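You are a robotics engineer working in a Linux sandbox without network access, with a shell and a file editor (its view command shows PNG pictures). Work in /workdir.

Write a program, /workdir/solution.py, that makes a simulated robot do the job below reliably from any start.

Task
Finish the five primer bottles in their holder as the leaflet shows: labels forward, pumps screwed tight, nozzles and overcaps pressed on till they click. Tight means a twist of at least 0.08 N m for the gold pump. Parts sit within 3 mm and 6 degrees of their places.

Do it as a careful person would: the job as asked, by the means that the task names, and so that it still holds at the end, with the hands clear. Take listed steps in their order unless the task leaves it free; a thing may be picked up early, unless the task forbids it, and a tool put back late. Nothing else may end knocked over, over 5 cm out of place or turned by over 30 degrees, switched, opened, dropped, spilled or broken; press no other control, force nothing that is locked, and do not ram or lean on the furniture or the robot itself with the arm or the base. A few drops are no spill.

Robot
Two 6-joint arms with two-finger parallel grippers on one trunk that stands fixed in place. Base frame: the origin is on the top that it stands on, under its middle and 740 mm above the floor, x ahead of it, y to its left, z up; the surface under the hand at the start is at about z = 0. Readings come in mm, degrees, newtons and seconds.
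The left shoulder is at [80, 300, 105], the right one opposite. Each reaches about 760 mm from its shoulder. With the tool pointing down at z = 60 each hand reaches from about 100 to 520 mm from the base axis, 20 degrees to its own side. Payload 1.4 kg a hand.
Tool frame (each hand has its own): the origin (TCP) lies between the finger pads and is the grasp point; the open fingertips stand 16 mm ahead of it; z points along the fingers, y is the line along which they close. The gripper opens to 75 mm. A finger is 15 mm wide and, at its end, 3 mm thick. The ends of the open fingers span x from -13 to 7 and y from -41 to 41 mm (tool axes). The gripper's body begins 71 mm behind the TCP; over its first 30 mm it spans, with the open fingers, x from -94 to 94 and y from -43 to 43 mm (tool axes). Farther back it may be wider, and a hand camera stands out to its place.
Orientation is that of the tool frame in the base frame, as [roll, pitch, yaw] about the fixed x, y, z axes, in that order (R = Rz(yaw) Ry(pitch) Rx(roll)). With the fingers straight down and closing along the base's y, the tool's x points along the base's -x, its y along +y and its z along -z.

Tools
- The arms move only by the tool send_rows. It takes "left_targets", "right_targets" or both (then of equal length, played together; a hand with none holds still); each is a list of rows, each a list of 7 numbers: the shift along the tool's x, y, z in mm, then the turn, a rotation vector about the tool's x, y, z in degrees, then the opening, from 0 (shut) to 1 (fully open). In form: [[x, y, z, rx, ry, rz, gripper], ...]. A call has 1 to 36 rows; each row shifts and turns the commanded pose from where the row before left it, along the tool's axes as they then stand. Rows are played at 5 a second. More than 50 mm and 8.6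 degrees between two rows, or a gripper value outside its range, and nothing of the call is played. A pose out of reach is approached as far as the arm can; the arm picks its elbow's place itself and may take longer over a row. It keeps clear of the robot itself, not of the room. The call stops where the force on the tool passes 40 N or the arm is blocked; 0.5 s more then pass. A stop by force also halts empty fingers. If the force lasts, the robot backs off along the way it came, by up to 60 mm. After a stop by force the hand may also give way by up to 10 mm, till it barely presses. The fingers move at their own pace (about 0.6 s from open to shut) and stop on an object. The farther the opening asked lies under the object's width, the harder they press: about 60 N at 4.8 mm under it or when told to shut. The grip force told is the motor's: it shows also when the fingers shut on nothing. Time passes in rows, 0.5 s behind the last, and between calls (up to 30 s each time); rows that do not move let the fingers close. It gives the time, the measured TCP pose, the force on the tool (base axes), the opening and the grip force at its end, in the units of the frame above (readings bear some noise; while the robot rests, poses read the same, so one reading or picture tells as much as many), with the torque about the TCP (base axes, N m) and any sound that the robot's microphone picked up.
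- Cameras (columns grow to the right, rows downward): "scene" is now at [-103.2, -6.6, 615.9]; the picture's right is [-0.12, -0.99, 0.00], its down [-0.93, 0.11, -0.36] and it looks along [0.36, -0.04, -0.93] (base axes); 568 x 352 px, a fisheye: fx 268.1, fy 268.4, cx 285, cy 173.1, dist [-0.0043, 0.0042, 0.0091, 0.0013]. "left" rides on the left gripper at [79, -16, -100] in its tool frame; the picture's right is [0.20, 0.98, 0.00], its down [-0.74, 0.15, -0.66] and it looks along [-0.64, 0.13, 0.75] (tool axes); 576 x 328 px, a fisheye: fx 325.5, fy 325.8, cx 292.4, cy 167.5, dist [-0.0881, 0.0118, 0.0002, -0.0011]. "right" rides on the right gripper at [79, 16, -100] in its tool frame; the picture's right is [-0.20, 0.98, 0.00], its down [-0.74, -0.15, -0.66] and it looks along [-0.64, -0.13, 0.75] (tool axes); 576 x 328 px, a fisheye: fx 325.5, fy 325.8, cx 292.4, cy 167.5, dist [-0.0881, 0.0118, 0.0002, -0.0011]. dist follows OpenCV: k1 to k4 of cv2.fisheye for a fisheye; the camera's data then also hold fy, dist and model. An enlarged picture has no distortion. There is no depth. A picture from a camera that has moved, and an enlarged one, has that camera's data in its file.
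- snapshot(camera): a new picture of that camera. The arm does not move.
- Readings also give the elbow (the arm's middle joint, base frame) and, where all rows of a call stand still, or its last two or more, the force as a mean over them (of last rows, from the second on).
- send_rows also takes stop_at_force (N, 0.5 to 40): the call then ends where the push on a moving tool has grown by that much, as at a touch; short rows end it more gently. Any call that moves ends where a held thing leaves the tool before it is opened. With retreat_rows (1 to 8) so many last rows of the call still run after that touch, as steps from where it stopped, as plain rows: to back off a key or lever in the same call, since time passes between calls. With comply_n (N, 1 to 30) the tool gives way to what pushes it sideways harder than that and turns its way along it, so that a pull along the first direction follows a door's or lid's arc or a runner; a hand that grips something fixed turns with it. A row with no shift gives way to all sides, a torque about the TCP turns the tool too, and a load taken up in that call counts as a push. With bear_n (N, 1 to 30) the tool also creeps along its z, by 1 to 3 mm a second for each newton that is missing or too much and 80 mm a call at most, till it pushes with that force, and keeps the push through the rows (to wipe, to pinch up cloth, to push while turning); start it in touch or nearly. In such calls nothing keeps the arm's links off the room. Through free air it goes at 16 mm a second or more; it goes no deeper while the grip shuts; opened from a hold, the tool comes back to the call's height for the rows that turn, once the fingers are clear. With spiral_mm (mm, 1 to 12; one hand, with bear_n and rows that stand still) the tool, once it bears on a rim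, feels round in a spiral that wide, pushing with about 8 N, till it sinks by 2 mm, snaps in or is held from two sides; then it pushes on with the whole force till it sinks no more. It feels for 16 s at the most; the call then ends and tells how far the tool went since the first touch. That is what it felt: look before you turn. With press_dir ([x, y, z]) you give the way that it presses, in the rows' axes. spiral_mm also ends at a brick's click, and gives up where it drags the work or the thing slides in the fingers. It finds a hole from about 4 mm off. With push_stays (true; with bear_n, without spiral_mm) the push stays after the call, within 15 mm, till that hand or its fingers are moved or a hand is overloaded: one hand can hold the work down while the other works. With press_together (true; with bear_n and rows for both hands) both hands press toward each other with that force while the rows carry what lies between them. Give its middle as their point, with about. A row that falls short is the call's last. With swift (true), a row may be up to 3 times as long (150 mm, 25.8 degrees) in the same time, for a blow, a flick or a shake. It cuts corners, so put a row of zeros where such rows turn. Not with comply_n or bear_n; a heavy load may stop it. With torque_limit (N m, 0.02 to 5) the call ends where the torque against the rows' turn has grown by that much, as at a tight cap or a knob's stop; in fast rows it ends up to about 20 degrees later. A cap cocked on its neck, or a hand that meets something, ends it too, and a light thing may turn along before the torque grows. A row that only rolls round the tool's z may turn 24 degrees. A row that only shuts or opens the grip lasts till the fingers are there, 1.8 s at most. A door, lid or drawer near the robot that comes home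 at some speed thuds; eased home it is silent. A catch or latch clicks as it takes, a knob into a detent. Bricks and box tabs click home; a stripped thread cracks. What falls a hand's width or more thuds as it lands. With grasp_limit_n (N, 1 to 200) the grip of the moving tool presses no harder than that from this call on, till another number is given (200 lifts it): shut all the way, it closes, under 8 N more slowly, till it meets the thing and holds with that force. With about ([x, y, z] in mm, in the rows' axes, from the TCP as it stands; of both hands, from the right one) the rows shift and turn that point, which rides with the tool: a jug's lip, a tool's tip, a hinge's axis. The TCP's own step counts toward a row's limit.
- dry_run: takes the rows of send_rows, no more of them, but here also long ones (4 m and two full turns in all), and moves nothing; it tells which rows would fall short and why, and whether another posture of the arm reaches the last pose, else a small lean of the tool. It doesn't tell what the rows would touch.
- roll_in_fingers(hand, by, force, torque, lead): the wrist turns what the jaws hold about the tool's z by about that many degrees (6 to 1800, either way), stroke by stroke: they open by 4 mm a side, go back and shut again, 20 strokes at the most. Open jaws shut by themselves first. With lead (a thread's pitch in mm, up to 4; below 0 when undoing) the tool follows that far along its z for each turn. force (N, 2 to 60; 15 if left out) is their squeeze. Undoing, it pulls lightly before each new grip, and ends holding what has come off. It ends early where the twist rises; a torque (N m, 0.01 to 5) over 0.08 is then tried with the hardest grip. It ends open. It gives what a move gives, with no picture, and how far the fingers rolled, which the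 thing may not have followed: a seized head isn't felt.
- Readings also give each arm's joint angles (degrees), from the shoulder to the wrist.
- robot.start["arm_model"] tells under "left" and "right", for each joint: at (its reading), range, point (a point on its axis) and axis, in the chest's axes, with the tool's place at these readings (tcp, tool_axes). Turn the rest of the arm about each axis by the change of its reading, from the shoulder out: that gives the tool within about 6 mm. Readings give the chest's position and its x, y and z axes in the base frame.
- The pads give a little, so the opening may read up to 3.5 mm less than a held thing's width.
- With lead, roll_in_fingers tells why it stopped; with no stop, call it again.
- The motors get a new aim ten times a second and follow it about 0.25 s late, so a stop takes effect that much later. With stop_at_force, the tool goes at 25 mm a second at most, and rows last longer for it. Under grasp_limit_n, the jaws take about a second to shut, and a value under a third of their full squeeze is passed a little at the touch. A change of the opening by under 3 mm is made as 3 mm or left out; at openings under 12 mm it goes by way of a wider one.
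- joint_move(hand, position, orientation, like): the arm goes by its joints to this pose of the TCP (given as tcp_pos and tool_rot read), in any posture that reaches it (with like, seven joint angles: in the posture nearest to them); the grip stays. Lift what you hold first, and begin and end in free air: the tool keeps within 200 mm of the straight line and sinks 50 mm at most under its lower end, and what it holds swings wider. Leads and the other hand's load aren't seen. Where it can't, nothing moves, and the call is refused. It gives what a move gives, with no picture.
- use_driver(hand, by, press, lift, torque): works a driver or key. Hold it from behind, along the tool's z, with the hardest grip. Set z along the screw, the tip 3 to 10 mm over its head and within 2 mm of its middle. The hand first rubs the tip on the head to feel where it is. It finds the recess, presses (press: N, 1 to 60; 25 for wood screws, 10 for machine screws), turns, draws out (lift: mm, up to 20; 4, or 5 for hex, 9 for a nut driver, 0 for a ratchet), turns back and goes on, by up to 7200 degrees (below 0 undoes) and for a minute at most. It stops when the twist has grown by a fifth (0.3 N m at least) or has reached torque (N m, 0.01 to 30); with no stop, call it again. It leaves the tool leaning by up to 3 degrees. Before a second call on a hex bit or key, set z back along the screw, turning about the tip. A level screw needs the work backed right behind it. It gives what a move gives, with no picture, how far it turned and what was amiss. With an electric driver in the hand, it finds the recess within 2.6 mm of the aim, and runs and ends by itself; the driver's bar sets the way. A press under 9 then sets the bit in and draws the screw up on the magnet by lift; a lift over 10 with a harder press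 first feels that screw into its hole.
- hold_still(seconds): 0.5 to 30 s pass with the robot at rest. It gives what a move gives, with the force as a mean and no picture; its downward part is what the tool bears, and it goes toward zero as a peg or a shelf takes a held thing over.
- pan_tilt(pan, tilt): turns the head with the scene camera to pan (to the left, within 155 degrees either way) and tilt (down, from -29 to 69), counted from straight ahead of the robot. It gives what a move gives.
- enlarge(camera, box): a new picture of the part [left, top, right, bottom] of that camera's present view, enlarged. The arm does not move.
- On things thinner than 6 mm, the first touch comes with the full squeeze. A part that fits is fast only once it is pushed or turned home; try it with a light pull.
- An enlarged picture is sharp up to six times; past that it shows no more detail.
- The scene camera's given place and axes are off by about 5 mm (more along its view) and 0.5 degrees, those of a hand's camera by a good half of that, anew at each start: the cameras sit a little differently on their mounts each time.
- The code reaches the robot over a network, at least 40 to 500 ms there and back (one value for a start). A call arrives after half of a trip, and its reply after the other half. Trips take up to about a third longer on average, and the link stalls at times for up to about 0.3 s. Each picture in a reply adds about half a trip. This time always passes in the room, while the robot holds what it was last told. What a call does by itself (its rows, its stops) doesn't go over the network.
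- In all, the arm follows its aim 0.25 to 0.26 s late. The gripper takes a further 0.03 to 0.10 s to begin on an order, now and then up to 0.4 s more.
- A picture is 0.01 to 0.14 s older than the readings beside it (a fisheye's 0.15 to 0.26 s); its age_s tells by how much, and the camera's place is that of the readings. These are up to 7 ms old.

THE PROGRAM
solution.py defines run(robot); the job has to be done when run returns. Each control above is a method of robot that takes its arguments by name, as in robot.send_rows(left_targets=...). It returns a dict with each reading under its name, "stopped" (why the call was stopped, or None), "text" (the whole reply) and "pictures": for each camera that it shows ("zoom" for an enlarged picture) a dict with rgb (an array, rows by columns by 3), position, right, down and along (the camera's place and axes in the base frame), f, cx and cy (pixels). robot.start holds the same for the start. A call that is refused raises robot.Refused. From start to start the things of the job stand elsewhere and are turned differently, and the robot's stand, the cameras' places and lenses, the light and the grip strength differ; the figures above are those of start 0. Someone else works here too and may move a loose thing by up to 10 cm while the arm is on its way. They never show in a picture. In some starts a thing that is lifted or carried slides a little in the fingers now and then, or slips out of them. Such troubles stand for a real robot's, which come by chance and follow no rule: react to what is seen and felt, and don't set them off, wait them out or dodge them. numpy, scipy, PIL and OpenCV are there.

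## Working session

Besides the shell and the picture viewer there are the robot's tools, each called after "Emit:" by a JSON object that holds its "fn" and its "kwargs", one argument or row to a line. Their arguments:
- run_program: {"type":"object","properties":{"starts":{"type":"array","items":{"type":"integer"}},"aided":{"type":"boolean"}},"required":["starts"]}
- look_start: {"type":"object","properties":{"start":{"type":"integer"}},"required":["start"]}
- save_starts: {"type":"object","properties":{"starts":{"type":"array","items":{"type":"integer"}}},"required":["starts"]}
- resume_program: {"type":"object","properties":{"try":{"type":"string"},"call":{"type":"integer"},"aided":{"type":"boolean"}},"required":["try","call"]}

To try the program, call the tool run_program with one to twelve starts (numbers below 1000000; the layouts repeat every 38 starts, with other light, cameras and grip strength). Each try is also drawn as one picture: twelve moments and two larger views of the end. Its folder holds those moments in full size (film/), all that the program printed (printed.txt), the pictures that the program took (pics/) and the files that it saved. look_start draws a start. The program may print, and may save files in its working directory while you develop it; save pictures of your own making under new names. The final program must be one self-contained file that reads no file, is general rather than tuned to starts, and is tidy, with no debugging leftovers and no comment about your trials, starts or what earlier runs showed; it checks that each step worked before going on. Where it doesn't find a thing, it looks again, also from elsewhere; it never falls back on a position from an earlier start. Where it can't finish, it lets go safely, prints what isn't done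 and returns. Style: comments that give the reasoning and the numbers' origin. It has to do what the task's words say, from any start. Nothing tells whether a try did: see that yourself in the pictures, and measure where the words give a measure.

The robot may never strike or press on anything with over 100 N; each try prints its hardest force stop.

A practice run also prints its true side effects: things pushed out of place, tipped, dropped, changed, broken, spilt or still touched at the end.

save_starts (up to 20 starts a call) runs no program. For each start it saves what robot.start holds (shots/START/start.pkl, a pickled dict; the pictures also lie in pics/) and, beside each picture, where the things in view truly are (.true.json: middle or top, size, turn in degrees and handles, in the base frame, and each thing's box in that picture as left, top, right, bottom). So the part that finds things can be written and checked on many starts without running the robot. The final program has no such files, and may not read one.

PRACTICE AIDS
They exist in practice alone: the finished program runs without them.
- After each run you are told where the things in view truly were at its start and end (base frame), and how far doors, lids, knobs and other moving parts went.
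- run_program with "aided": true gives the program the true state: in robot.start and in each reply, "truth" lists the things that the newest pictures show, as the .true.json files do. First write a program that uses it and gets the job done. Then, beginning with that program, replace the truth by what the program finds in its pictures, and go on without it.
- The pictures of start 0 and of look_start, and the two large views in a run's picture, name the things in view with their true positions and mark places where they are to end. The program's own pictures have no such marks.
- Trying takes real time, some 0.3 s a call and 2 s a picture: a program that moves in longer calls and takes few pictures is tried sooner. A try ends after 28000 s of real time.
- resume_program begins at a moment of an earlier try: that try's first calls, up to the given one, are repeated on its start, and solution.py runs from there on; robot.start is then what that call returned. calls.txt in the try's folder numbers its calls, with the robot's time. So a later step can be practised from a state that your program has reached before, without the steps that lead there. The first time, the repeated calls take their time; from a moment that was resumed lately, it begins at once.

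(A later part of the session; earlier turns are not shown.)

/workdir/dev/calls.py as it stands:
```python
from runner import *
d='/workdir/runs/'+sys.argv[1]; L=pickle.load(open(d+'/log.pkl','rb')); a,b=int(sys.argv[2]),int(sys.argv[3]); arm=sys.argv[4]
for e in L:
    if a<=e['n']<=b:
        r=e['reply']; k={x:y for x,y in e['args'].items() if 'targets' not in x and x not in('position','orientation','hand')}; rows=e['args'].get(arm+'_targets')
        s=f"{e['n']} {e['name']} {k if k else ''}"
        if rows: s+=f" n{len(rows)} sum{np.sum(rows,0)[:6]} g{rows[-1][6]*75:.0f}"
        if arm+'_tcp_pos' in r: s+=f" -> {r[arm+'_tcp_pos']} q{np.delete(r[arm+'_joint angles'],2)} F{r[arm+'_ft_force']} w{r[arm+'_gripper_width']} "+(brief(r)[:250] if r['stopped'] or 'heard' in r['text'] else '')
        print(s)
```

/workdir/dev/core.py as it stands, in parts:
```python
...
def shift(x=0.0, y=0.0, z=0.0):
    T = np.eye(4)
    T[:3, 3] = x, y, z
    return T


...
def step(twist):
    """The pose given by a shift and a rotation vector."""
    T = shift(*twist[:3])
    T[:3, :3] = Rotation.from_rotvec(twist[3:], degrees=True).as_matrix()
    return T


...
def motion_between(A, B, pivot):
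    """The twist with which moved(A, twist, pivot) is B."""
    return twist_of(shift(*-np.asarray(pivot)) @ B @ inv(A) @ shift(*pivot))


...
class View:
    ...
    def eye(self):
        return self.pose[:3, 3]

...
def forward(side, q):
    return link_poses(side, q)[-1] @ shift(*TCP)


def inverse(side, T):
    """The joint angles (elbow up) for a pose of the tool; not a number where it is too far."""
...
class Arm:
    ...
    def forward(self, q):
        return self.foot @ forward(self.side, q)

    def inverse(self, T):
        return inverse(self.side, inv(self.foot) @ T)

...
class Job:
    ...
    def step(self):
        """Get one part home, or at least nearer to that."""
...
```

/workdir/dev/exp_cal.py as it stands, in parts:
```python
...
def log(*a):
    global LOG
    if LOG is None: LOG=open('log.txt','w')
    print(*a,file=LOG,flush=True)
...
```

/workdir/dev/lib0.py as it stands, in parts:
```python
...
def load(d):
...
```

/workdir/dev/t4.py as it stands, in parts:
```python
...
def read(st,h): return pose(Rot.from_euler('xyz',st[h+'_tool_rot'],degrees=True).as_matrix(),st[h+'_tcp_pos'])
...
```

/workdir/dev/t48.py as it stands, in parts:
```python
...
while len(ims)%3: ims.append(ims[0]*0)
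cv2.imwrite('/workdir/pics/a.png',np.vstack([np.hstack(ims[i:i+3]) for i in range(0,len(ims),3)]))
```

```bash
cd /workdir/dev; cat > t68.py <<'E'
from runner import *
import re
def pose_of(r,a):
    T=shift(*r[a+'_tcp_pos']); T[:3,:3]=Rotation.from_euler('xyz',r[a+'_tool_rot'],degrees=True).as_matrix(); return T
def jac(side,q):
    T=forward(side,q); return np.array([motion_between(T,forward(side,q+0.01*e),T[:3,3])/0.01 for e in np.eye(6)]).T  # mm,deg per deg
for d in sorted(glob.glob('/workdir/runs/03[79]_*')):
    L=open(d+'/log.txt').read(); G=[e for e in pickle.load(open(d+'/log.pkl','rb')) if 'refused' not in e]
    push={int(n) for n in re.findall(r'\[(\d+)\] push',L)}
    for a,side in(('left',1),('right',-1)):
        aim=None; X=[]; prev=None
        for e in G:
            r=e['reply']
            if e['name']=='joint_move' and e['args']['hand']==a:
                aim=shift(*e['args']['position']); aim[:3,:3]=Rotation.from_euler('xyz',e['args']['orientation'],degrees=True).as_matrix()
            elif e['name']=='send_rows' and a+'_targets' in e['args'] and aim is not None:
                for row in e['args'][a+'_targets']: aim=aim@step(np.array(row[:6]))
                if r['stopped']: aim=None; continue
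                q=inverse(side,pose_of(r,a)); lead=inverse(side,aim)-q; J=jac(side,q)
                tau=np.degrees(J[:3].T@r[a+'_ft_force'])/1000+J[3:].T@r[a+'_wrist_torque']
                if e['n'] in push and prev is not None: X.append((lead-prev[0],tau-prev[1]))
                prev=lead,tau
        if len(X)>8:
            dl,dt=np.array(X).transpose(1,0,2); c=-(dl*dt).sum(0)/(dt*dt).sum(0)
            print(d[-11:],a,len(X),'deg/Nm',np.round(c,2).tolist(),'res',np.round((dl+c*dt).std(0),2).tolist())
E
python t68.py
```

```text
/037_start2 left 16 deg/Nm [0.06, 0.21, 0.1, -0.01, 0.66, -0.39] res [0.08, 0.25, 0.44, 0.59, 0.12, 0.22]
/037_start3 left 47 deg/Nm [-0.16, 0.42, 0.35, -0.24, 1.46, -0.05] res [0.13, 0.38, 0.48, 0.56, 0.35, 0.14]
/037_start3 right 20 deg/Nm [-0.08, 0.4, 0.04, 0.19, 0.31, 0.73] res [0.09, 0.38, 0.38, 0.55, 0.21, 0.17]
/037_start4 left 45 deg/Nm [-0.28, 0.47, 0.38, -0.02, 0.43, -0.75] res [0.11, 0.42, 0.45, 0.6, 0.15, 0.19]
/037_start4 right 20 deg/Nm [-0.05, 0.45, 0.11, 0.03, 0.07, 0.31] res [0.07, 0.5, 0.38, 0.4, 0.18, 0.18]
/037_start5 left 34 deg/Nm [-0.05, 0.28, 0.32, -0.24, 0.39, 0.15] res [0.1, 0.45, 0.36, 0.38, 0.19, 0.11]
/037_start5 right 30 deg/Nm [-0.04, 0.39, 0.24, -0.07, -0.09, -0.5] res [0.08, 0.37, 0.37, 0.45, 0.11, 0.12]
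039_start10 left 61 deg/Nm [-0.08, 0.38, 0.3, -0.17, 0.43, -0.24] res [0.12, 0.41, 0.38, 0.46, 0.19, 0.15]
039_start12 left 16 deg/Nm [0.07, 0.16, 0.04, 0.15, -0.22, -0.62] res [0.08, 0.23, 0.25, 0.34, 0.11, 0.12]
039_start12 right 51 deg/Nm [-0.15, 0.37, 0.34, -0.31, 0.24, -0.2] res [0.14, 0.45, 0.4, 0.59, 0.17, 0.2]
/039_start8 left 41 deg/Nm [-0.16, 0.5, 0.44, 0.18, 1.2, -0.04] res [0.14, 0.37, 0.48, 0.52, 0.35, 0.18]
/039_start8 right 34 deg/Nm [-0.0, 0.38, 0.15, -0.02, 0.88, 0.17] res [0.1, 0.51, 0.45, 0.49, 0.32, 0.15]
/039_start9 left 36 deg/Nm [0.07, 0.43, 0.36, -0.21, 2.02, -0.38] res [0.15, 0.33, 0.34, 0.68, 0.58, 0.19]
```

```bash
cd /workdir/dev; cat > t68.py <<'E'
from runner import *
import re
def pose_of(r,a):
    T=shift(*r[a+'_tcp_pos']); T[:3,:3]=Rotation.from_euler('xyz',r[a+'_tool_rot'],degrees=True).as_matrix(); return T
def jac(side,q):
    T=forward(side,q); return np.array([motion_between(T,forward(side,q+0.01*e),T[:3,3])/0.01 for e in np.eye(6)]).T  # mm,deg per deg
ALL=[]
for d in sorted(glob.glob('/workdir/runs/03[379]_*')):
    L=open(d+'/log.txt').read(); G=[e for e in pickle.load(open(d+'/log.pkl','rb')) if 'refused' not in e]
    push={int(n) for n in re.findall(r'\[(\d+)\] push',L)}
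    for a,side in(('left',1),('right',-1)):
        aim=None; X=[]; prev=None
        for e in G:
            r=e['reply']
            if e['name']=='joint_move' and e['args']['hand']==a:
                aim=shift(*e['args']['position']); aim[:3,:3]=Rotation.from_euler('xyz',e['args']['orientation'],degrees=True).as_matrix()
            elif e['name']=='send_rows' and a+'_targets' in e['args'] and aim is not None:
                for row in e['args'][a+'_targets']: aim=aim@step(np.array(row[:6]))
                if r['stopped']: aim=None; continue
                q=inverse(side,pose_of(r,a)); lead=inverse(side,aim)-q; J=jac(side,q)
                tau=np.degrees(J[:3].T@r[a+'_ft_force'])/1000; tw=J[3:].T@r[a+'_wrist_torque']
                if e['n'] in push:
                    if r[a+'_ft_force'][2]>7: X.append((lead-prev[0],tau-prev[1],tw-prev[2]))
                else: prev=lead,tau,tw
        if len(X)>8:
            ALL+=X
            dl,dt,tw=np.array(X).transpose(1,0,2); dt=dt+tw; c=-(dl*dt).sum(0)/(dt*dt).sum(0)
            print(d[-11:],a,len(X),'deg/Nm',np.round(c,2).tolist(),'res',np.round((dl+c*dt).std(0),2).tolist())
dl,dt,tw=np.array(ALL).transpose(1,0,2)
for j in range(6):
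    A=np.c_[dt[:,j],tw[:,j]]; c=np.linalg.lstsq(A,-dl[:,j],rcond=None)[0]; print(j,c.round(2).tolist(),round((dl[:,j]+A@c).std(),2),round(dl[:,j].std(),2),round(dt[:,j].std(),2),round(tw[:,j].std(),2))
import matplotlib; matplotlib.use('Agg'); import matplotlib.pyplot as plt
fig,ax=plt.subplots(2,3,figsize=(12,7))
for j in range(6): ax.flat[j].plot(dt[:,j]+tw[:,j],-dl[:,j],'.')
plt.savefig('/workdir/pics/a.png')
E
python t68.py
```

```text
033_start11 left 17 deg/Nm [0.13, 0.63, 0.6, -0.76, 2.89, 0.1] res [0.15, 0.49, 0.44, 0.88, 0.71, 0.21]
/033_start3 left 10 deg/Nm [0.41, 0.56, 0.62, -3.14, 3.43, -3.13] res [0.12, 0.47, 0.37, 1.1, 0.49, 0.22]
/033_start6 right 18 deg/Nm [0.16, 0.7, 0.75, -0.14, 2.39, -0.41] res [0.09, 0.54, 0.61, 0.81, 0.31, 0.19]
/037_start3 left 18 deg/Nm [0.24, 0.59, 0.6, -1.35, 3.84, -0.22] res [0.14, 0.49, 0.48, 1.22, 0.72, 0.19]
/037_start4 left 17 deg/Nm [-0.01, 0.58, 0.67, 0.57, -0.21, -0.82] res [0.11, 0.48, 0.5, 0.5, 0.16, 0.18]
/037_start5 right 10 deg/Nm [-0.2, 0.58, 0.61, -3.13, 0.18, 2.25] res [0.09, 0.43, 0.29, 1.02, 0.14, 0.12]
039_start10 left 19 deg/Nm [0.0, 0.53, 0.6, -0.23, 1.49, 0.51] res [0.12, 0.49, 0.7, 1.02, 0.45, 0.21]
039_start12 right 20 deg/Nm [-0.18, 0.53, 0.6, -1.33, 0.98, 0.27] res [0.12, 0.66, 0.5, 1.3, 0.23, 0.26]
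/039_start8 left 19 deg/Nm [0.16, 0.6, 0.68, 0.76, 3.21, -0.72] res [0.17, 0.48, 0.52, 1.25, 0.43, 0.28]
/039_start8 right 13 deg/Nm [-0.06, 0.51, 0.48, -0.43, 4.27, 4.51] res [0.13, 0.62, 1.03, 1.02, 0.42, 0.38]
/039_start9 left 14 deg/Nm [0.38, 0.66, 0.71, 0.19, 4.59, 1.81] res [0.3, 0.34, 0.61, 1.53, 0.8, 0.46]
0 [0.17, 0.32] 0.18 0.2 0.47 0.05
1 [0.58, 0.07] 0.57 1.15 1.43 0.1
2 [0.59, -0.76] 0.62 0.71 1.04 0.1
3 [-0.06, 8.26] 1.39 1.13 0.68 0.1
4 [3.34, 1.93] 0.63 1.39 0.42 0.14
5 [-0.22, 1.97] 0.32 0.34 0.06 0.05Traceback (most recent call last):
  File "/workdir/dev/t68.py", line 32, in <module>
    import matplotlib; matplotlib.use('Agg'); import matplotlib.pyplot as plt
    ^^^^^^^^^^^^^^^^^
ModuleNotFoundError: No module named 'matplotlib'
```

```bash
cd /workdir/dev; python - <<'E'
from runner import *
for d,a,lo,hi in(('039_start12','right',751,761),('039_start10','left',1086,1093),('039_start8','left',887,896)):
    for e in pickle.load(open(f'/workdir/runs/{d}/log.pkl','rb')):
        if lo<=e['n']<=hi and a+'_tcp_pos' in e['reply']:
            r=e['reply']; print(e['n'],r[a+'_tcp_pos'],r[a+'_tool_rot'],np.delete(r[a+'_joint angles'],2),r[a+'_ft_force'],r[a+'_wrist_torque'])
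E
```

```text
751 [306.0, 9.6, 120.6] [-178.5, 37.7, -111.5] [ 48.9   3.5 107.1  32.9  79.6 -15.7] [-1.4, -1.2, -1.3] [0.02, -0.03, -0.02]
752 [305.8, 9.7, 120.7] [-178.5, 37.7, -111.8] [ 49.    3.5 107.1  32.9  79.9 -15.3] [0.3, -0.5, -0.4] [-0.02, 0.03, 0.02]
753 [307.9, 12.2, 117.7] [-178.2, 38.3, -111.6] [ 49.    3.8 107.7  31.4  79.9 -15.3] [-0.1, 0.4, 2.5] [-0.05, 0.0, -0.01]
754 [311.5, 18.3, 117.1] [-177.5, 40.4, -111.0] [ 49.1   3.7 109.   28.   79.7 -15.3] [2.2, 0.2, 4.8] [-0.04, 0.05, 0.01]
755 [312.5, 18.7, 116.1] [-177.0, 41.6, -110.8] [ 49.1   3.1 110.5  25.8  79.7 -15.2] [-0.2, -2.2, 7.2] [-0.04, 0.09, 0.0]
756 [312.2, 20.6, 114.5] [-176.6, 42.4, -110.4] [ 49.2   2.8 111.6  24.1  79.7 -15.1] [-0.9, -4.5, 12.6] [-0.06, 0.04, 0.11]
757 [313.5, 22.1, 113.0] [-176.2, 43.8, -110.2] [ 49.2   2.2 113.3  21.6  79.6 -15. ] [-4.6, -5.8, 13.8] [-0.08, 0.08, 0.01]
758 [316.3, 26.3, 106.5] [-176.0, 45.1, -110.0] [ 49.1   2.9 114.8  18.1  79.3 -14.9] [-6.5, -7.4, 11.1] [-0.03, 0.02, 0.0]
759 [316.3, 26.2, 108.1] [-176.2, 45.3, -110.1] [ 49.    2.7 114.7  18.3  79.  -14.8] [-1.6, -1.3, -3.3] [0.16, -0.05, 0.04]
760 [316.3, 25.9, 108.1] [-176.3, 45.2, -110.2] [ 48.9   2.7 114.7  18.4  78.9 -14.8] [0.8, 0.5, 0.3] [0.0, -0.05, 0.02]
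761 [317.3, 26.2, 131.7] [-176.3, 45.2, -110.3] [ 48.8   2.  110.   23.8  78.9 -14.9] [0.8, 0.0, -1.2] [0.0, -0.01, 0.01]
1086 [290.7, -121.3, 135.6] [-177.4, 39.0, 105.4] [ 58.   21.6  82.   39.2  77.1 -13.1] [-0.5, 0.2, -1.5] [0.02, -0.06, -0.01]
1087 [293.0, -125.4, 131.1] [-177.8, 40.8, 104.9] [ 57.9  21.2  84.3  35.5  76.7 -13.3] [2.1, -3.2, 3.9] [0.13, -0.01, 0.08]
1088 [293.9, -128.3, 130.9] [-178.2, 42.8, 104.4] [ 57.9  20.3  86.6  32.1  76.3 -13.2] [1.5, -1.1, 5.8] [0.1, 0.04, 0.05]
1089 [294.4, -128.6, 129.0] [-178.1, 43.4, 104.4] [ 57.8  19.9  87.9  30.6  76.  -13.2] [1.7, -0.9, 9.7] [0.13, 0.04, 0.07]
1090 [294.1, -130.3, 127.1] [-178.2, 44.4, 104.2] [ 57.8  19.6  89.3  28.6  75.8 -13.2] [-0.1, 1.9, 10.5] [0.17, 0.11, 0.02]
1091 [293.2, -131.4, 122.8] [-178.1, 45.1, 104.1] [ 57.9  19.4  90.9  26.5  75.5 -13.1] [-1.6, 4.4, 12.4] [0.15, 0.1, -0.04]
1092 [292.9, -131.0, 125.7] [-177.9, 45.2, 104.2] [ 57.8  19.1  90.8  26.8  75.3 -13. ] [0.7, 0.9, 0.8] [-0.08, -0.02, -0.08]
1093 [292.5, -131.6, 124.3] [-178.0, 45.5, 104.1] [ 57.9  19.   91.3  26.1  75.3 -12.9] [0.5, -0.7, 0.4] [0.0, 0.01, -0.02]
887 [299.2, 107.2, 127.6] [179.5, 16.3, 169.3] [ 39.5   3.  100.1  62.8  98.2  27.8] [1.0, 0.2, 0.2] [0.02, 0.01, 0.02]
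888 [297.9, 108.8, 122.2] [179.3, 16.0, 169.3] [ 39.4   2.9 101.5  61.8  98.2  27.8] [1.5, -2.8, 6.1] [0.01, 0.0, 0.0]
889 [297.8, 108.2, 121.5] [179.8, 16.8, 169.3] [ 39.5   2.  102.6  60.6  98.2  27.9] [0.2, -1.3, 10.9] [0.03, 0.04, 0.04]
890 [297.7, 107.7, 121.1] [-179.7, 17.7, 169.4] [ 39.6   1.2 103.7  59.4  98.2  27.8] [0.0, 0.5, 15.0] [0.04, 0.02, -0.02]
891 [297.1, 107.6, 111.9] [-179.3, 18.0, 169.4] [ 39.6   0.8 106.2  56.8  98.1  27.8] [-2.5, 0.6, 17.0] [0.09, 0.0, 0.04]
892 [296.8, 107.2, 111.6] [-179.0, 18.6, 169.5] [ 39.7   0.2 107.   56.   98.1  27.8] [-3.2, 1.9, 20.8] [0.15, 0.0, 0.02]
893 [297.1, 107.4, 107.9] [-178.5, 19.3, 169.6] [ 39.6  -0.5 108.6  54.2  98.   27.7] [-5.0, 3.0, 26.2] [0.09, 0.0, 0.03]
894 [295.9, 107.5, 104.4] [-178.6, 19.2, 169.4] [ 39.8  -0.6 109.5  53.5  98.   27.7] [-6.6, 5.4, 30.3] [0.0, 0.01, 0.0]
895 [296.4, 108.3, 111.1] [-178.1, 19.8, 169.5] [ 39.5  -1.4 108.9  54.2  97.8  27.4] [-2.3, 1.7, 3.5] [0.08, 0.02, -0.04]
896 [295.2, 108.5, 111.9] [-178.1, 19.6, 169.4] [ 39.5  -1.5 108.8  54.5  97.6  27.3] [0.1, 0.2, 0.7] [0.03, 0.02, -0.02]
```

```bash
cd /workdir/dev; grep -n "checkpoint" ../runs/039_start8/log.txt | tail -14 | tr '\n' ' '; grep -v "File " ../runs/039_start8/log.txt | awk '/== \[725/,/== \[839/' | tail -42 | cut -c1-200; python calls.py 039_start8 758 775 right | cut -c1-260
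```

```text
231:checkpoint 700 239:checkpoint 721 265:checkpoint 775 277:checkpoint 818 290:checkpoint 867 306:checkpoint 897 320:checkpoint 930 334:checkpoint 957 348:checkpoint 987 363:checkpoint 1023 377:checkpoint 1053 390:checkpoint 1086 406:checkpoint 1119 414:checkpoint 1147 == [725 1112s 1128r] pump(149,-15,12|90) r slant30 bank0 w25 s11.3 -> 4 [2, 2, 2, 2, 1]
  [726] measure pump score 0.89 seen 0.57 moved [-1.2  0.3 -0.2 -0.   0.  -0.4]
  lags 1 3 4 3 3 2
  [733] gripped width 23.9 force 28.5
  [735] hold pump score 0.92 seen 0.44 moved [-1.3  0.2 -0.6  0.  -0.1  0.1]
  lags 3
  [739] hold pump score 0.89 seen 0.44 moved [-0.1 -0.   0.2 -0.  -0.1 -0. ]
  [739] measure stack score 1.00 seen 0.36 moved [-0.4  2.5  0.9  0.2  0.3  0.1]
  lags 1 1 2 2 2 2
  [746] hold pump score 0.94 seen 0.40 moved [-0.   0.   0.1 -0.1 -0.1 -0.2]
  [746] measure stack score 0.94 seen 0.18 moved [ 1.2 -0.2 -0.   0.1 -0.1 -0.2]
  lags 1 2 2 3 4 4
  [753] push aim 4 left 7.0 force 1.5 
  [754] push aim -6 left -0.7 force 4.0 
  [760] measure stack score 0.95 seen 0.32 moved [ 2.  -0.6  0.3  0.   0.1  0.1]
  lags 2 1 2 2
  [766] stroke 189.70995177223975 None
  lags 13 37
!! [770 1174s 1199r] the right hand has met something | stopped=None 

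checkpoint 775
  [778] measure stack score 0.94 seen 0.24 moved [-0.7  1.9  1.1  0.   0.   0.1]
  [778] measure pump score 0.70 seen 0.47 moved [-0.1 -0.4 -3.2  0.8  0.1  0.1]
  [781] measure stack score 0.94 seen 0.33 moved [ 0.4  0.2 -0.8  0.   0.2  0.1]
  lags 1 2 2 3 3
  [788] stroke 188.53746132339802 None
  lags 5 5 4 4
  [796] stroke 189.71936873547574 None
  lags 4 4 4 4
  [804] stroke 87.02028669773466 stopped in row 14 (right hand): the torque grew by the amount asked; the commanded pose is now the measured one
  lags 1
  [810] stroke 8.122061053272205 stopped in row 3 (right hand): the torque grew by the amount asked; the commanded pose is now the measured one
checkpoint 818
stock [837 1292s 1358r] ['nozzle(208,249,7|0)1.00', 'nozzle(393,221,7|0)1.00', 'nozzle(350,114,7|0)1.00', 'nozzle(99,51,7|0)1.00', 'nozzle(419,-54,7|0)0.99', 'overcap(545,-192,15|0)0.84', 'overcap(473
== [839 1295s 1362r] nozzle(208,249,7|0) l slant8 bank0 w16 s11.3 -> 0 [2, 2, 2, 2, 2]
758 dry_run  n20 sum[ 32.5  19.1  71.9  -5.9 -60.8 201.1] g39
759 send_rows  n16 sum[ 37.7  15.8  31.6  -5.5 -61.    8.3] g39 -> [311.5, -88.1, 127.9] q[  47.6   11.    91.9   80.1   90.6 -111.1] F[0.7, 0.6, 1.3] w39.0 
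760 enlarge {'camera': 'right', 'box': [191, 2, 389, 200]}
761 send_rows  n2 sum[-2.8 -3.3  6.5  0.1 -0.4 -0.2] g39 -> [310.3, -85.5, 120.8] q[  47.9   11.2   93.2   78.6   90.3 -111.3] F[1.2, 0.8, 0.6] w39.0 
762 send_rows  n3 sum[-3.  -4.6  5.9  0.3 -0.3  0. ] g39 -> [309.3, -79.2, 115.4] q[  48.7   11.9   93.5   77.3   90.  -110.6] F[1.6, -1.1, 0.6] w39.0 
763 send_rows  n3 sum[ 0.4 -0.3 13.  -0.  -0.1  0.1] g39 -> [309.1, -78.3, 103.5] q[  48.8   12.2   95.9   74.7   90.  -110.5] F[0.0, -0.3, 1.3] w39.0 
764 send_rows  n3 sum[ 0.8  0.9 14.4 -0.1 -0.2  0.1] g39 -> [308.5, -79.4, 88.9] q[  48.6   12.5   98.8   71.8   89.8 -110.5] F[0.5, 0.2, 0.0] w39.0 
765 send_rows {'grasp_limit_n': 35.0} n2 sum[ 0. -0.  0. -0. -0.  0.] g0 -> [307.4, -79.8, 86.5] q[  48.6   12.6   99.1   71.6   89.6 -110.4] F[0.0, 0.3, 0.4] w23.8 
766 send_rows {'torque_limit': 0.3} n26 sum[  5.9   7.8   5.1  -0.7   1.1 190. ] g0 -> [305.5, -77.3, 85.9] q[34.6 19.7 90.9 72.4 88.7 65.1] F[1.4, 2.4, 2.8] w23.8 
767 send_rows  n2 sum[ 0.  0.  0.  0. -0. -0.] g39 -> [309.4, -82.5, 84.7] q[34.  19.7 90.8 72.4 89.7 65. ] F[0.0, 1.0, 1.7] w38.8 
768 send_rows  n26 sum[   1.1   -3.4   -2.9    0.4   -0.2 -190. ] g39 -> [321.2, -54.5, 89.4] q[  48.4   12.1   99.1   65.2   87.  -111.9] F[-2.0, 3.0, -0.5] w38.4 
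769 send_rows  n3 sum[-1.5 13.9 -1.1 -3.5  0.2  0.5] g39 -> [321.6, -56.1, 90.0] q[  48.5   12.2   99.    65.5   87.8 -111.9] F[3.2, 6.1, 0.8] w38.4 
770 send_rows  n5 sum[-4.4 26.  -0.6 -6.4 -0.2  0.8] g39 -> [321.7, -59.0, 90.4] q[  48.8   12.5   98.6   66.4   89.1 -111.4] F[2.4, 8.8, -0.6] w38.0 
771 send_rows  n2 sum[  5.6 -23.3  -2.    5.2   1.2  -0.6] g39 -> [321.6, -57.5, 90.5] q[  49.    12.4   98.7   66.1   89.  -111.5] F[1.4, 6.9, -0.1] w38.2 
772 send_rows  n2 sum[ 0.  0.  0. -0.  0. -0.] g50 -> [323.5, -53.3, 91.6] q[  49.    12.3   98.7   65.1   88.7 -111.7] F[0.8, 6.8, 0.2] w49.0 
773 send_rows  n5 sum[  0.1  -2.1 -30.7   1.5   0.   -0.3] g50 -> [321.0, -61.3, 114.6] q[  48.9   12.3   93.4   72.7   89.6 -111.6] F[1.1, 4.6, -2.2] w49.8 
774 dry_run  n26 sum[ 162.1 -113.  -346.7   90.1  -14.7  150.6] g50
775 send_rows  n31 sum[ 162.4 -113.4 -345.1   90.1  -14.7  150.6] g50 -> [266.8, -341.9, 417.4] q[-11.3 -46.5  96.5  46.9  90.1  -0.2] F[0.5, 1.9, 1.3] w50.2 
```

```bash
cd /workdir/dev; grep -v "File " ../runs/039_start10/log.txt | awk '/== \[364/,/== \[588/' | grep "stroke\|measure\|!!" | cut -c1-110; python calls.py 039_start10 436 450 left | cut -c1-200; python - <<'E'
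from runner import *
for e in pickle.load(open('/workdir/runs/039_start10/log.pkl','rb')):
    if 395<=e['n']<=470 and 'torque_limit' in e['args']: r=e['reply']; print(e['n'],len(e['args']['left_targets']),r['left_wrist_torque'],r['left_ft_force'],r['left_gripper_width'],r['left_finger_force'],r['text'].split('\n')[0][:150])
E
```

```text
  [365] measure pump score 0.88 seen 0.56 moved [-0.1  0.  -0.5  0.   0.  -0.1]
  [379] measure stack score 1.00 seen 0.35 moved [ 1.3 -0.6  0.4 -0.   0.3  0.2]
  [387] measure stack score 0.99 seen 0.17 moved [-0.8 -0.6 -0.3 -0.1 -0.2 -0.1]
  [398] measure stack score 0.74 seen 0.32 moved [ 0.3 -1.2  1.  -0.   0.1 -0.1]
  [404] stroke 189.0523959409824 None
  [410] stroke 189.1536690773125 None
  [415] stroke 189.05014147467412 None
  [422] stroke 171.0379690065979 stopped in row 26 (left hand): the torque grew by the amount asked; the comma
  [428] stroke 53.99269774032604 stopped in row 10 (left hand): the torque grew by the amount asked; the comma
  [434] stroke 53.8788399014295 stopped in row 10 (left hand): the torque grew by the amount asked; the comman
  [439] stroke 53.30846893119468 stopped in row 10 (left hand): the torque grew by the amount asked; the comma
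  [445] stroke 53.30677239230545 stopped in row 10 (left hand): the torque grew by the amount asked; the comma
  [452] stroke 54.49398174431781 stopped in row 10 (left hand): the torque grew by the amount asked; the comma
  [460] stroke 54.39406826522617 stopped in row 10 (left hand): the torque grew by the amount asked; the comma
  [466] stroke 55.21154973414929 stopped in row 10 (left hand): the torque grew by the amount asked; the comma
  [472] stroke 54.30202775859817 stopped in row 10 (left hand): the torque grew by the amount asked; the comma
  [481] stroke 53.38908538898477 stopped in row 10 (left hand): the torque grew by the amount asked; the comma
  [490] stroke 54.496636937385404 stopped in row 10 (left hand): the torque grew by the amount asked; the comm
  [495] stroke 53.99877559997299 stopped in row 10 (left hand): the torque grew by the amount asked; the comma
  [501] stroke 53.99039424332233 stopped in row 10 (left hand): the torque grew by the amount asked; the comma
  [507] stroke 54.09429877061427 stopped in row 10 (left hand): the torque grew by the amount asked; the comma
  [514] stroke 54.49948291264491 stopped in row 10 (left hand): the torque grew by the amount asked; the comma
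  [520] stroke 53.98317269409898 stopped in row 10 (left hand): the torque grew by the amount asked; the comma
!! [523 835s 797r] the pump does not get tight | stopped=None 
  [531] measure stack score 1.00 seen 0.40 moved [-0.1 -0.3  0.1  0.  -0.1  1.5]
  [531] measure pump score 0.71 seen 0.46 moved [ 0.3  0.2 -6.6  0.3  0.6 -0. ]
  [534] measure stack score 0.84 seen 0.33 moved [-0.2 -1.2  1.3 -0.1  0.1  1.4]
  [541] stroke 20.183896909216344 stopped in row 4 (left hand): the torque grew by the amount asked; the comma
  [548] stroke 21.785065521928345 stopped in row 4 (left hand): the torque grew by the amount asked; the comma
  [552] measure stack score 0.84 seen 0.32 moved [-0.4 -0.   0.   0.  -0.2 -1.8]
  [552] measure pump score 0.75 seen 0.47 moved [0.1 0.2 0.3 0.1 0.1 0.1]
436 joint_move  -> [300.1, 52.0, 90.1] q[40.3 20.  88.7 69.1 90.2 51.5] F[-0.1, 0.4, -0.5] w39.0 
437 send_rows  n8 sum[ -3.8   0.4  -1.2  -0.3  -0.4 -53.9] g39 -> [302.6, 54.3, 90.6] q[ 38.5  11.7  99.5  66.7  90.5 103.3] F[3.9, -4.5, 1.5] w39.0 
438 send_rows {'grasp_limit_n': 35.0} n2 sum[ 0.  0.  0. -0. -0. -0.] g0 -> [302.9, 53.8, 90.5] q[ 38.6  11.8  99.5  66.6  90.6 103.7] F[0.0, -1.3, -0.4] w24.0 
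439 send_rows {'torque_limit': 0.3} n26 sum[ 13.1   0.1   2.1   0.5  -0.3 190. ] g0 -> [301.8, 51.9, 89.3] q[40.3 19.8 89.1 68.4 90.7 52.1] F[2.5, -2.5, 1.9] w24.0 stopped=stopped in row 10 (left hand
440 send_rows  n2 sum[ 0.  0.  0. -0.  0.  0.] g39 -> [301.2, 52.5, 88.7] q[40.3 19.8 89.2 68.5 90.7 52.1] F[1.4, -0.5, -0.1] w39.0 
441 joint_move  -> [301.5, 52.7, 88.7] q[40.3 19.8 89.2 68.4 90.7 52. ] F[0.4, 0.3, 0.1] w39.0 
442 send_rows  n8 sum[ -2.7  -0.1  -2.7  -0.3   0.2 -53.2] g39 -> [302.1, 53.8, 90.5] q[ 38.6  12.   99.1  67.   90.6 103. ] F[-3.3, 3.0, -1.2] w39.0 
443 send_rows  n2 sum[-0.8 -0.5 -1.   0.4  0.1 -0.8] g39 -> [303.4, 55.0, 92.3] q[ 38.4  11.3  99.6  66.6  90.7 104. ] F[4.0, -3.1, 1.5] w39.0 
444 send_rows {'grasp_limit_n': 35.0} n2 sum[ 0.  0.  0.  0. -0.  0.] g0 -> [303.6, 55.0, 92.3] q[ 38.3  11.2  99.7  66.5  90.6 103.9] F[1.0, -1.3, 1.1] w24.0 
445 send_rows {'torque_limit': 0.3} n26 sum[ 13.6   0.7   3.1   0.1  -0.3 190.6] g0 -> [301.5, 51.4, 90.8] q[40.4 19.8 88.7 68.9 90.7 52.2] F[0.5, -0.6, 0.3] w24.0 stopped=stopped in row 10 (left hand
446 send_rows  n2 sum[ 0. -0.  0. -0.  0.  0.] g39 -> [301.1, 51.8, 90.1] q[40.5 19.8 88.9 68.8 90.8 52.2] F[0.1, -0.5, 1.2] w39.0 
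447 joint_move  -> [301.3, 52.1, 90.1] q[40.4 19.8 88.9 68.8 90.8 52.2] F[0.1, 0.3, 0.2] w39.0 
448 send_rows  n8 sum[ -2.8   0.8  -1.3  -0.2   0.3 -53.3] g39 -> [303.0, 54.8, 89.5] q[ 38.4  12.   99.4  66.7  90.6 103.4] F[1.5, -3.3, 0.6] w39.0 
449 send_rows  n2 sum[ 0.5 -0.1 -2.1  0.3  0.  -0.2] g39 -> [302.0, 54.0, 90.5] q[ 38.7  11.8  99.4  66.9  90.6 103.8] F[0.9, -0.9, 0.2] w39.0 
450 send_rows  n2 sum[ 0.4 -0.5 -1.   0.3  0.1  0.1] g39 -> [302.4, 53.2, 92.7] q[ 38.8  11.4  99.4  66.7  90.7 103.9] F[0.9, -0.3, -0.7] w39.0 
404 26 [-0.02, -0.02, 0.07] [1.6, -2.8, 3.3] 24.0 31.1 clock: 609.2
410 26 [-0.03, -0.01, 0.08] [1.4, -1.2, 2.2] 23.7 31.3 clock: 625.9
415 26 [0.02, 0.01, 0.09] [2.8, -5.1, 3.0] 23.7 31.1 clock: 641.7
422 26 [-0.07, -0.02, -0.02] [-1.8, 2.1, 0.1] 24.0 31.0 clock: 660.2
428 26 [-0.03, 0.01, -0.06] [1.6, -0.9, 1.0] 24.0 30.5 clock: 673.6
434 26 [0.03, 0.06, -0.09] [2.8, -1.8, 0.9] 24.0 30.6 clock: 684.1
439 26 [0.07, 0.05, -0.17] [2.5, -2.5, 1.9] 24.0 31.1 clock: 693.8
445 26 [-0.01, 0.04, -0.08] [0.5, -0.6, 0.3] 24.0 31.4 clock: 704.3
452 26 [-0.01, 0.03, -0.12] [2.4, -2.0, 1.3] 24.0 30.3 clock: 715.7
460 26 [-0.05, 0.05, -0.06] [2.7, -0.7, 1.6] 24.0 30.9 clock: 728.1
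466 26 [0.0, 0.04, -0.15] [2.5, -2.2, 1.1] 24.0 31.3 clock: 738.5
```

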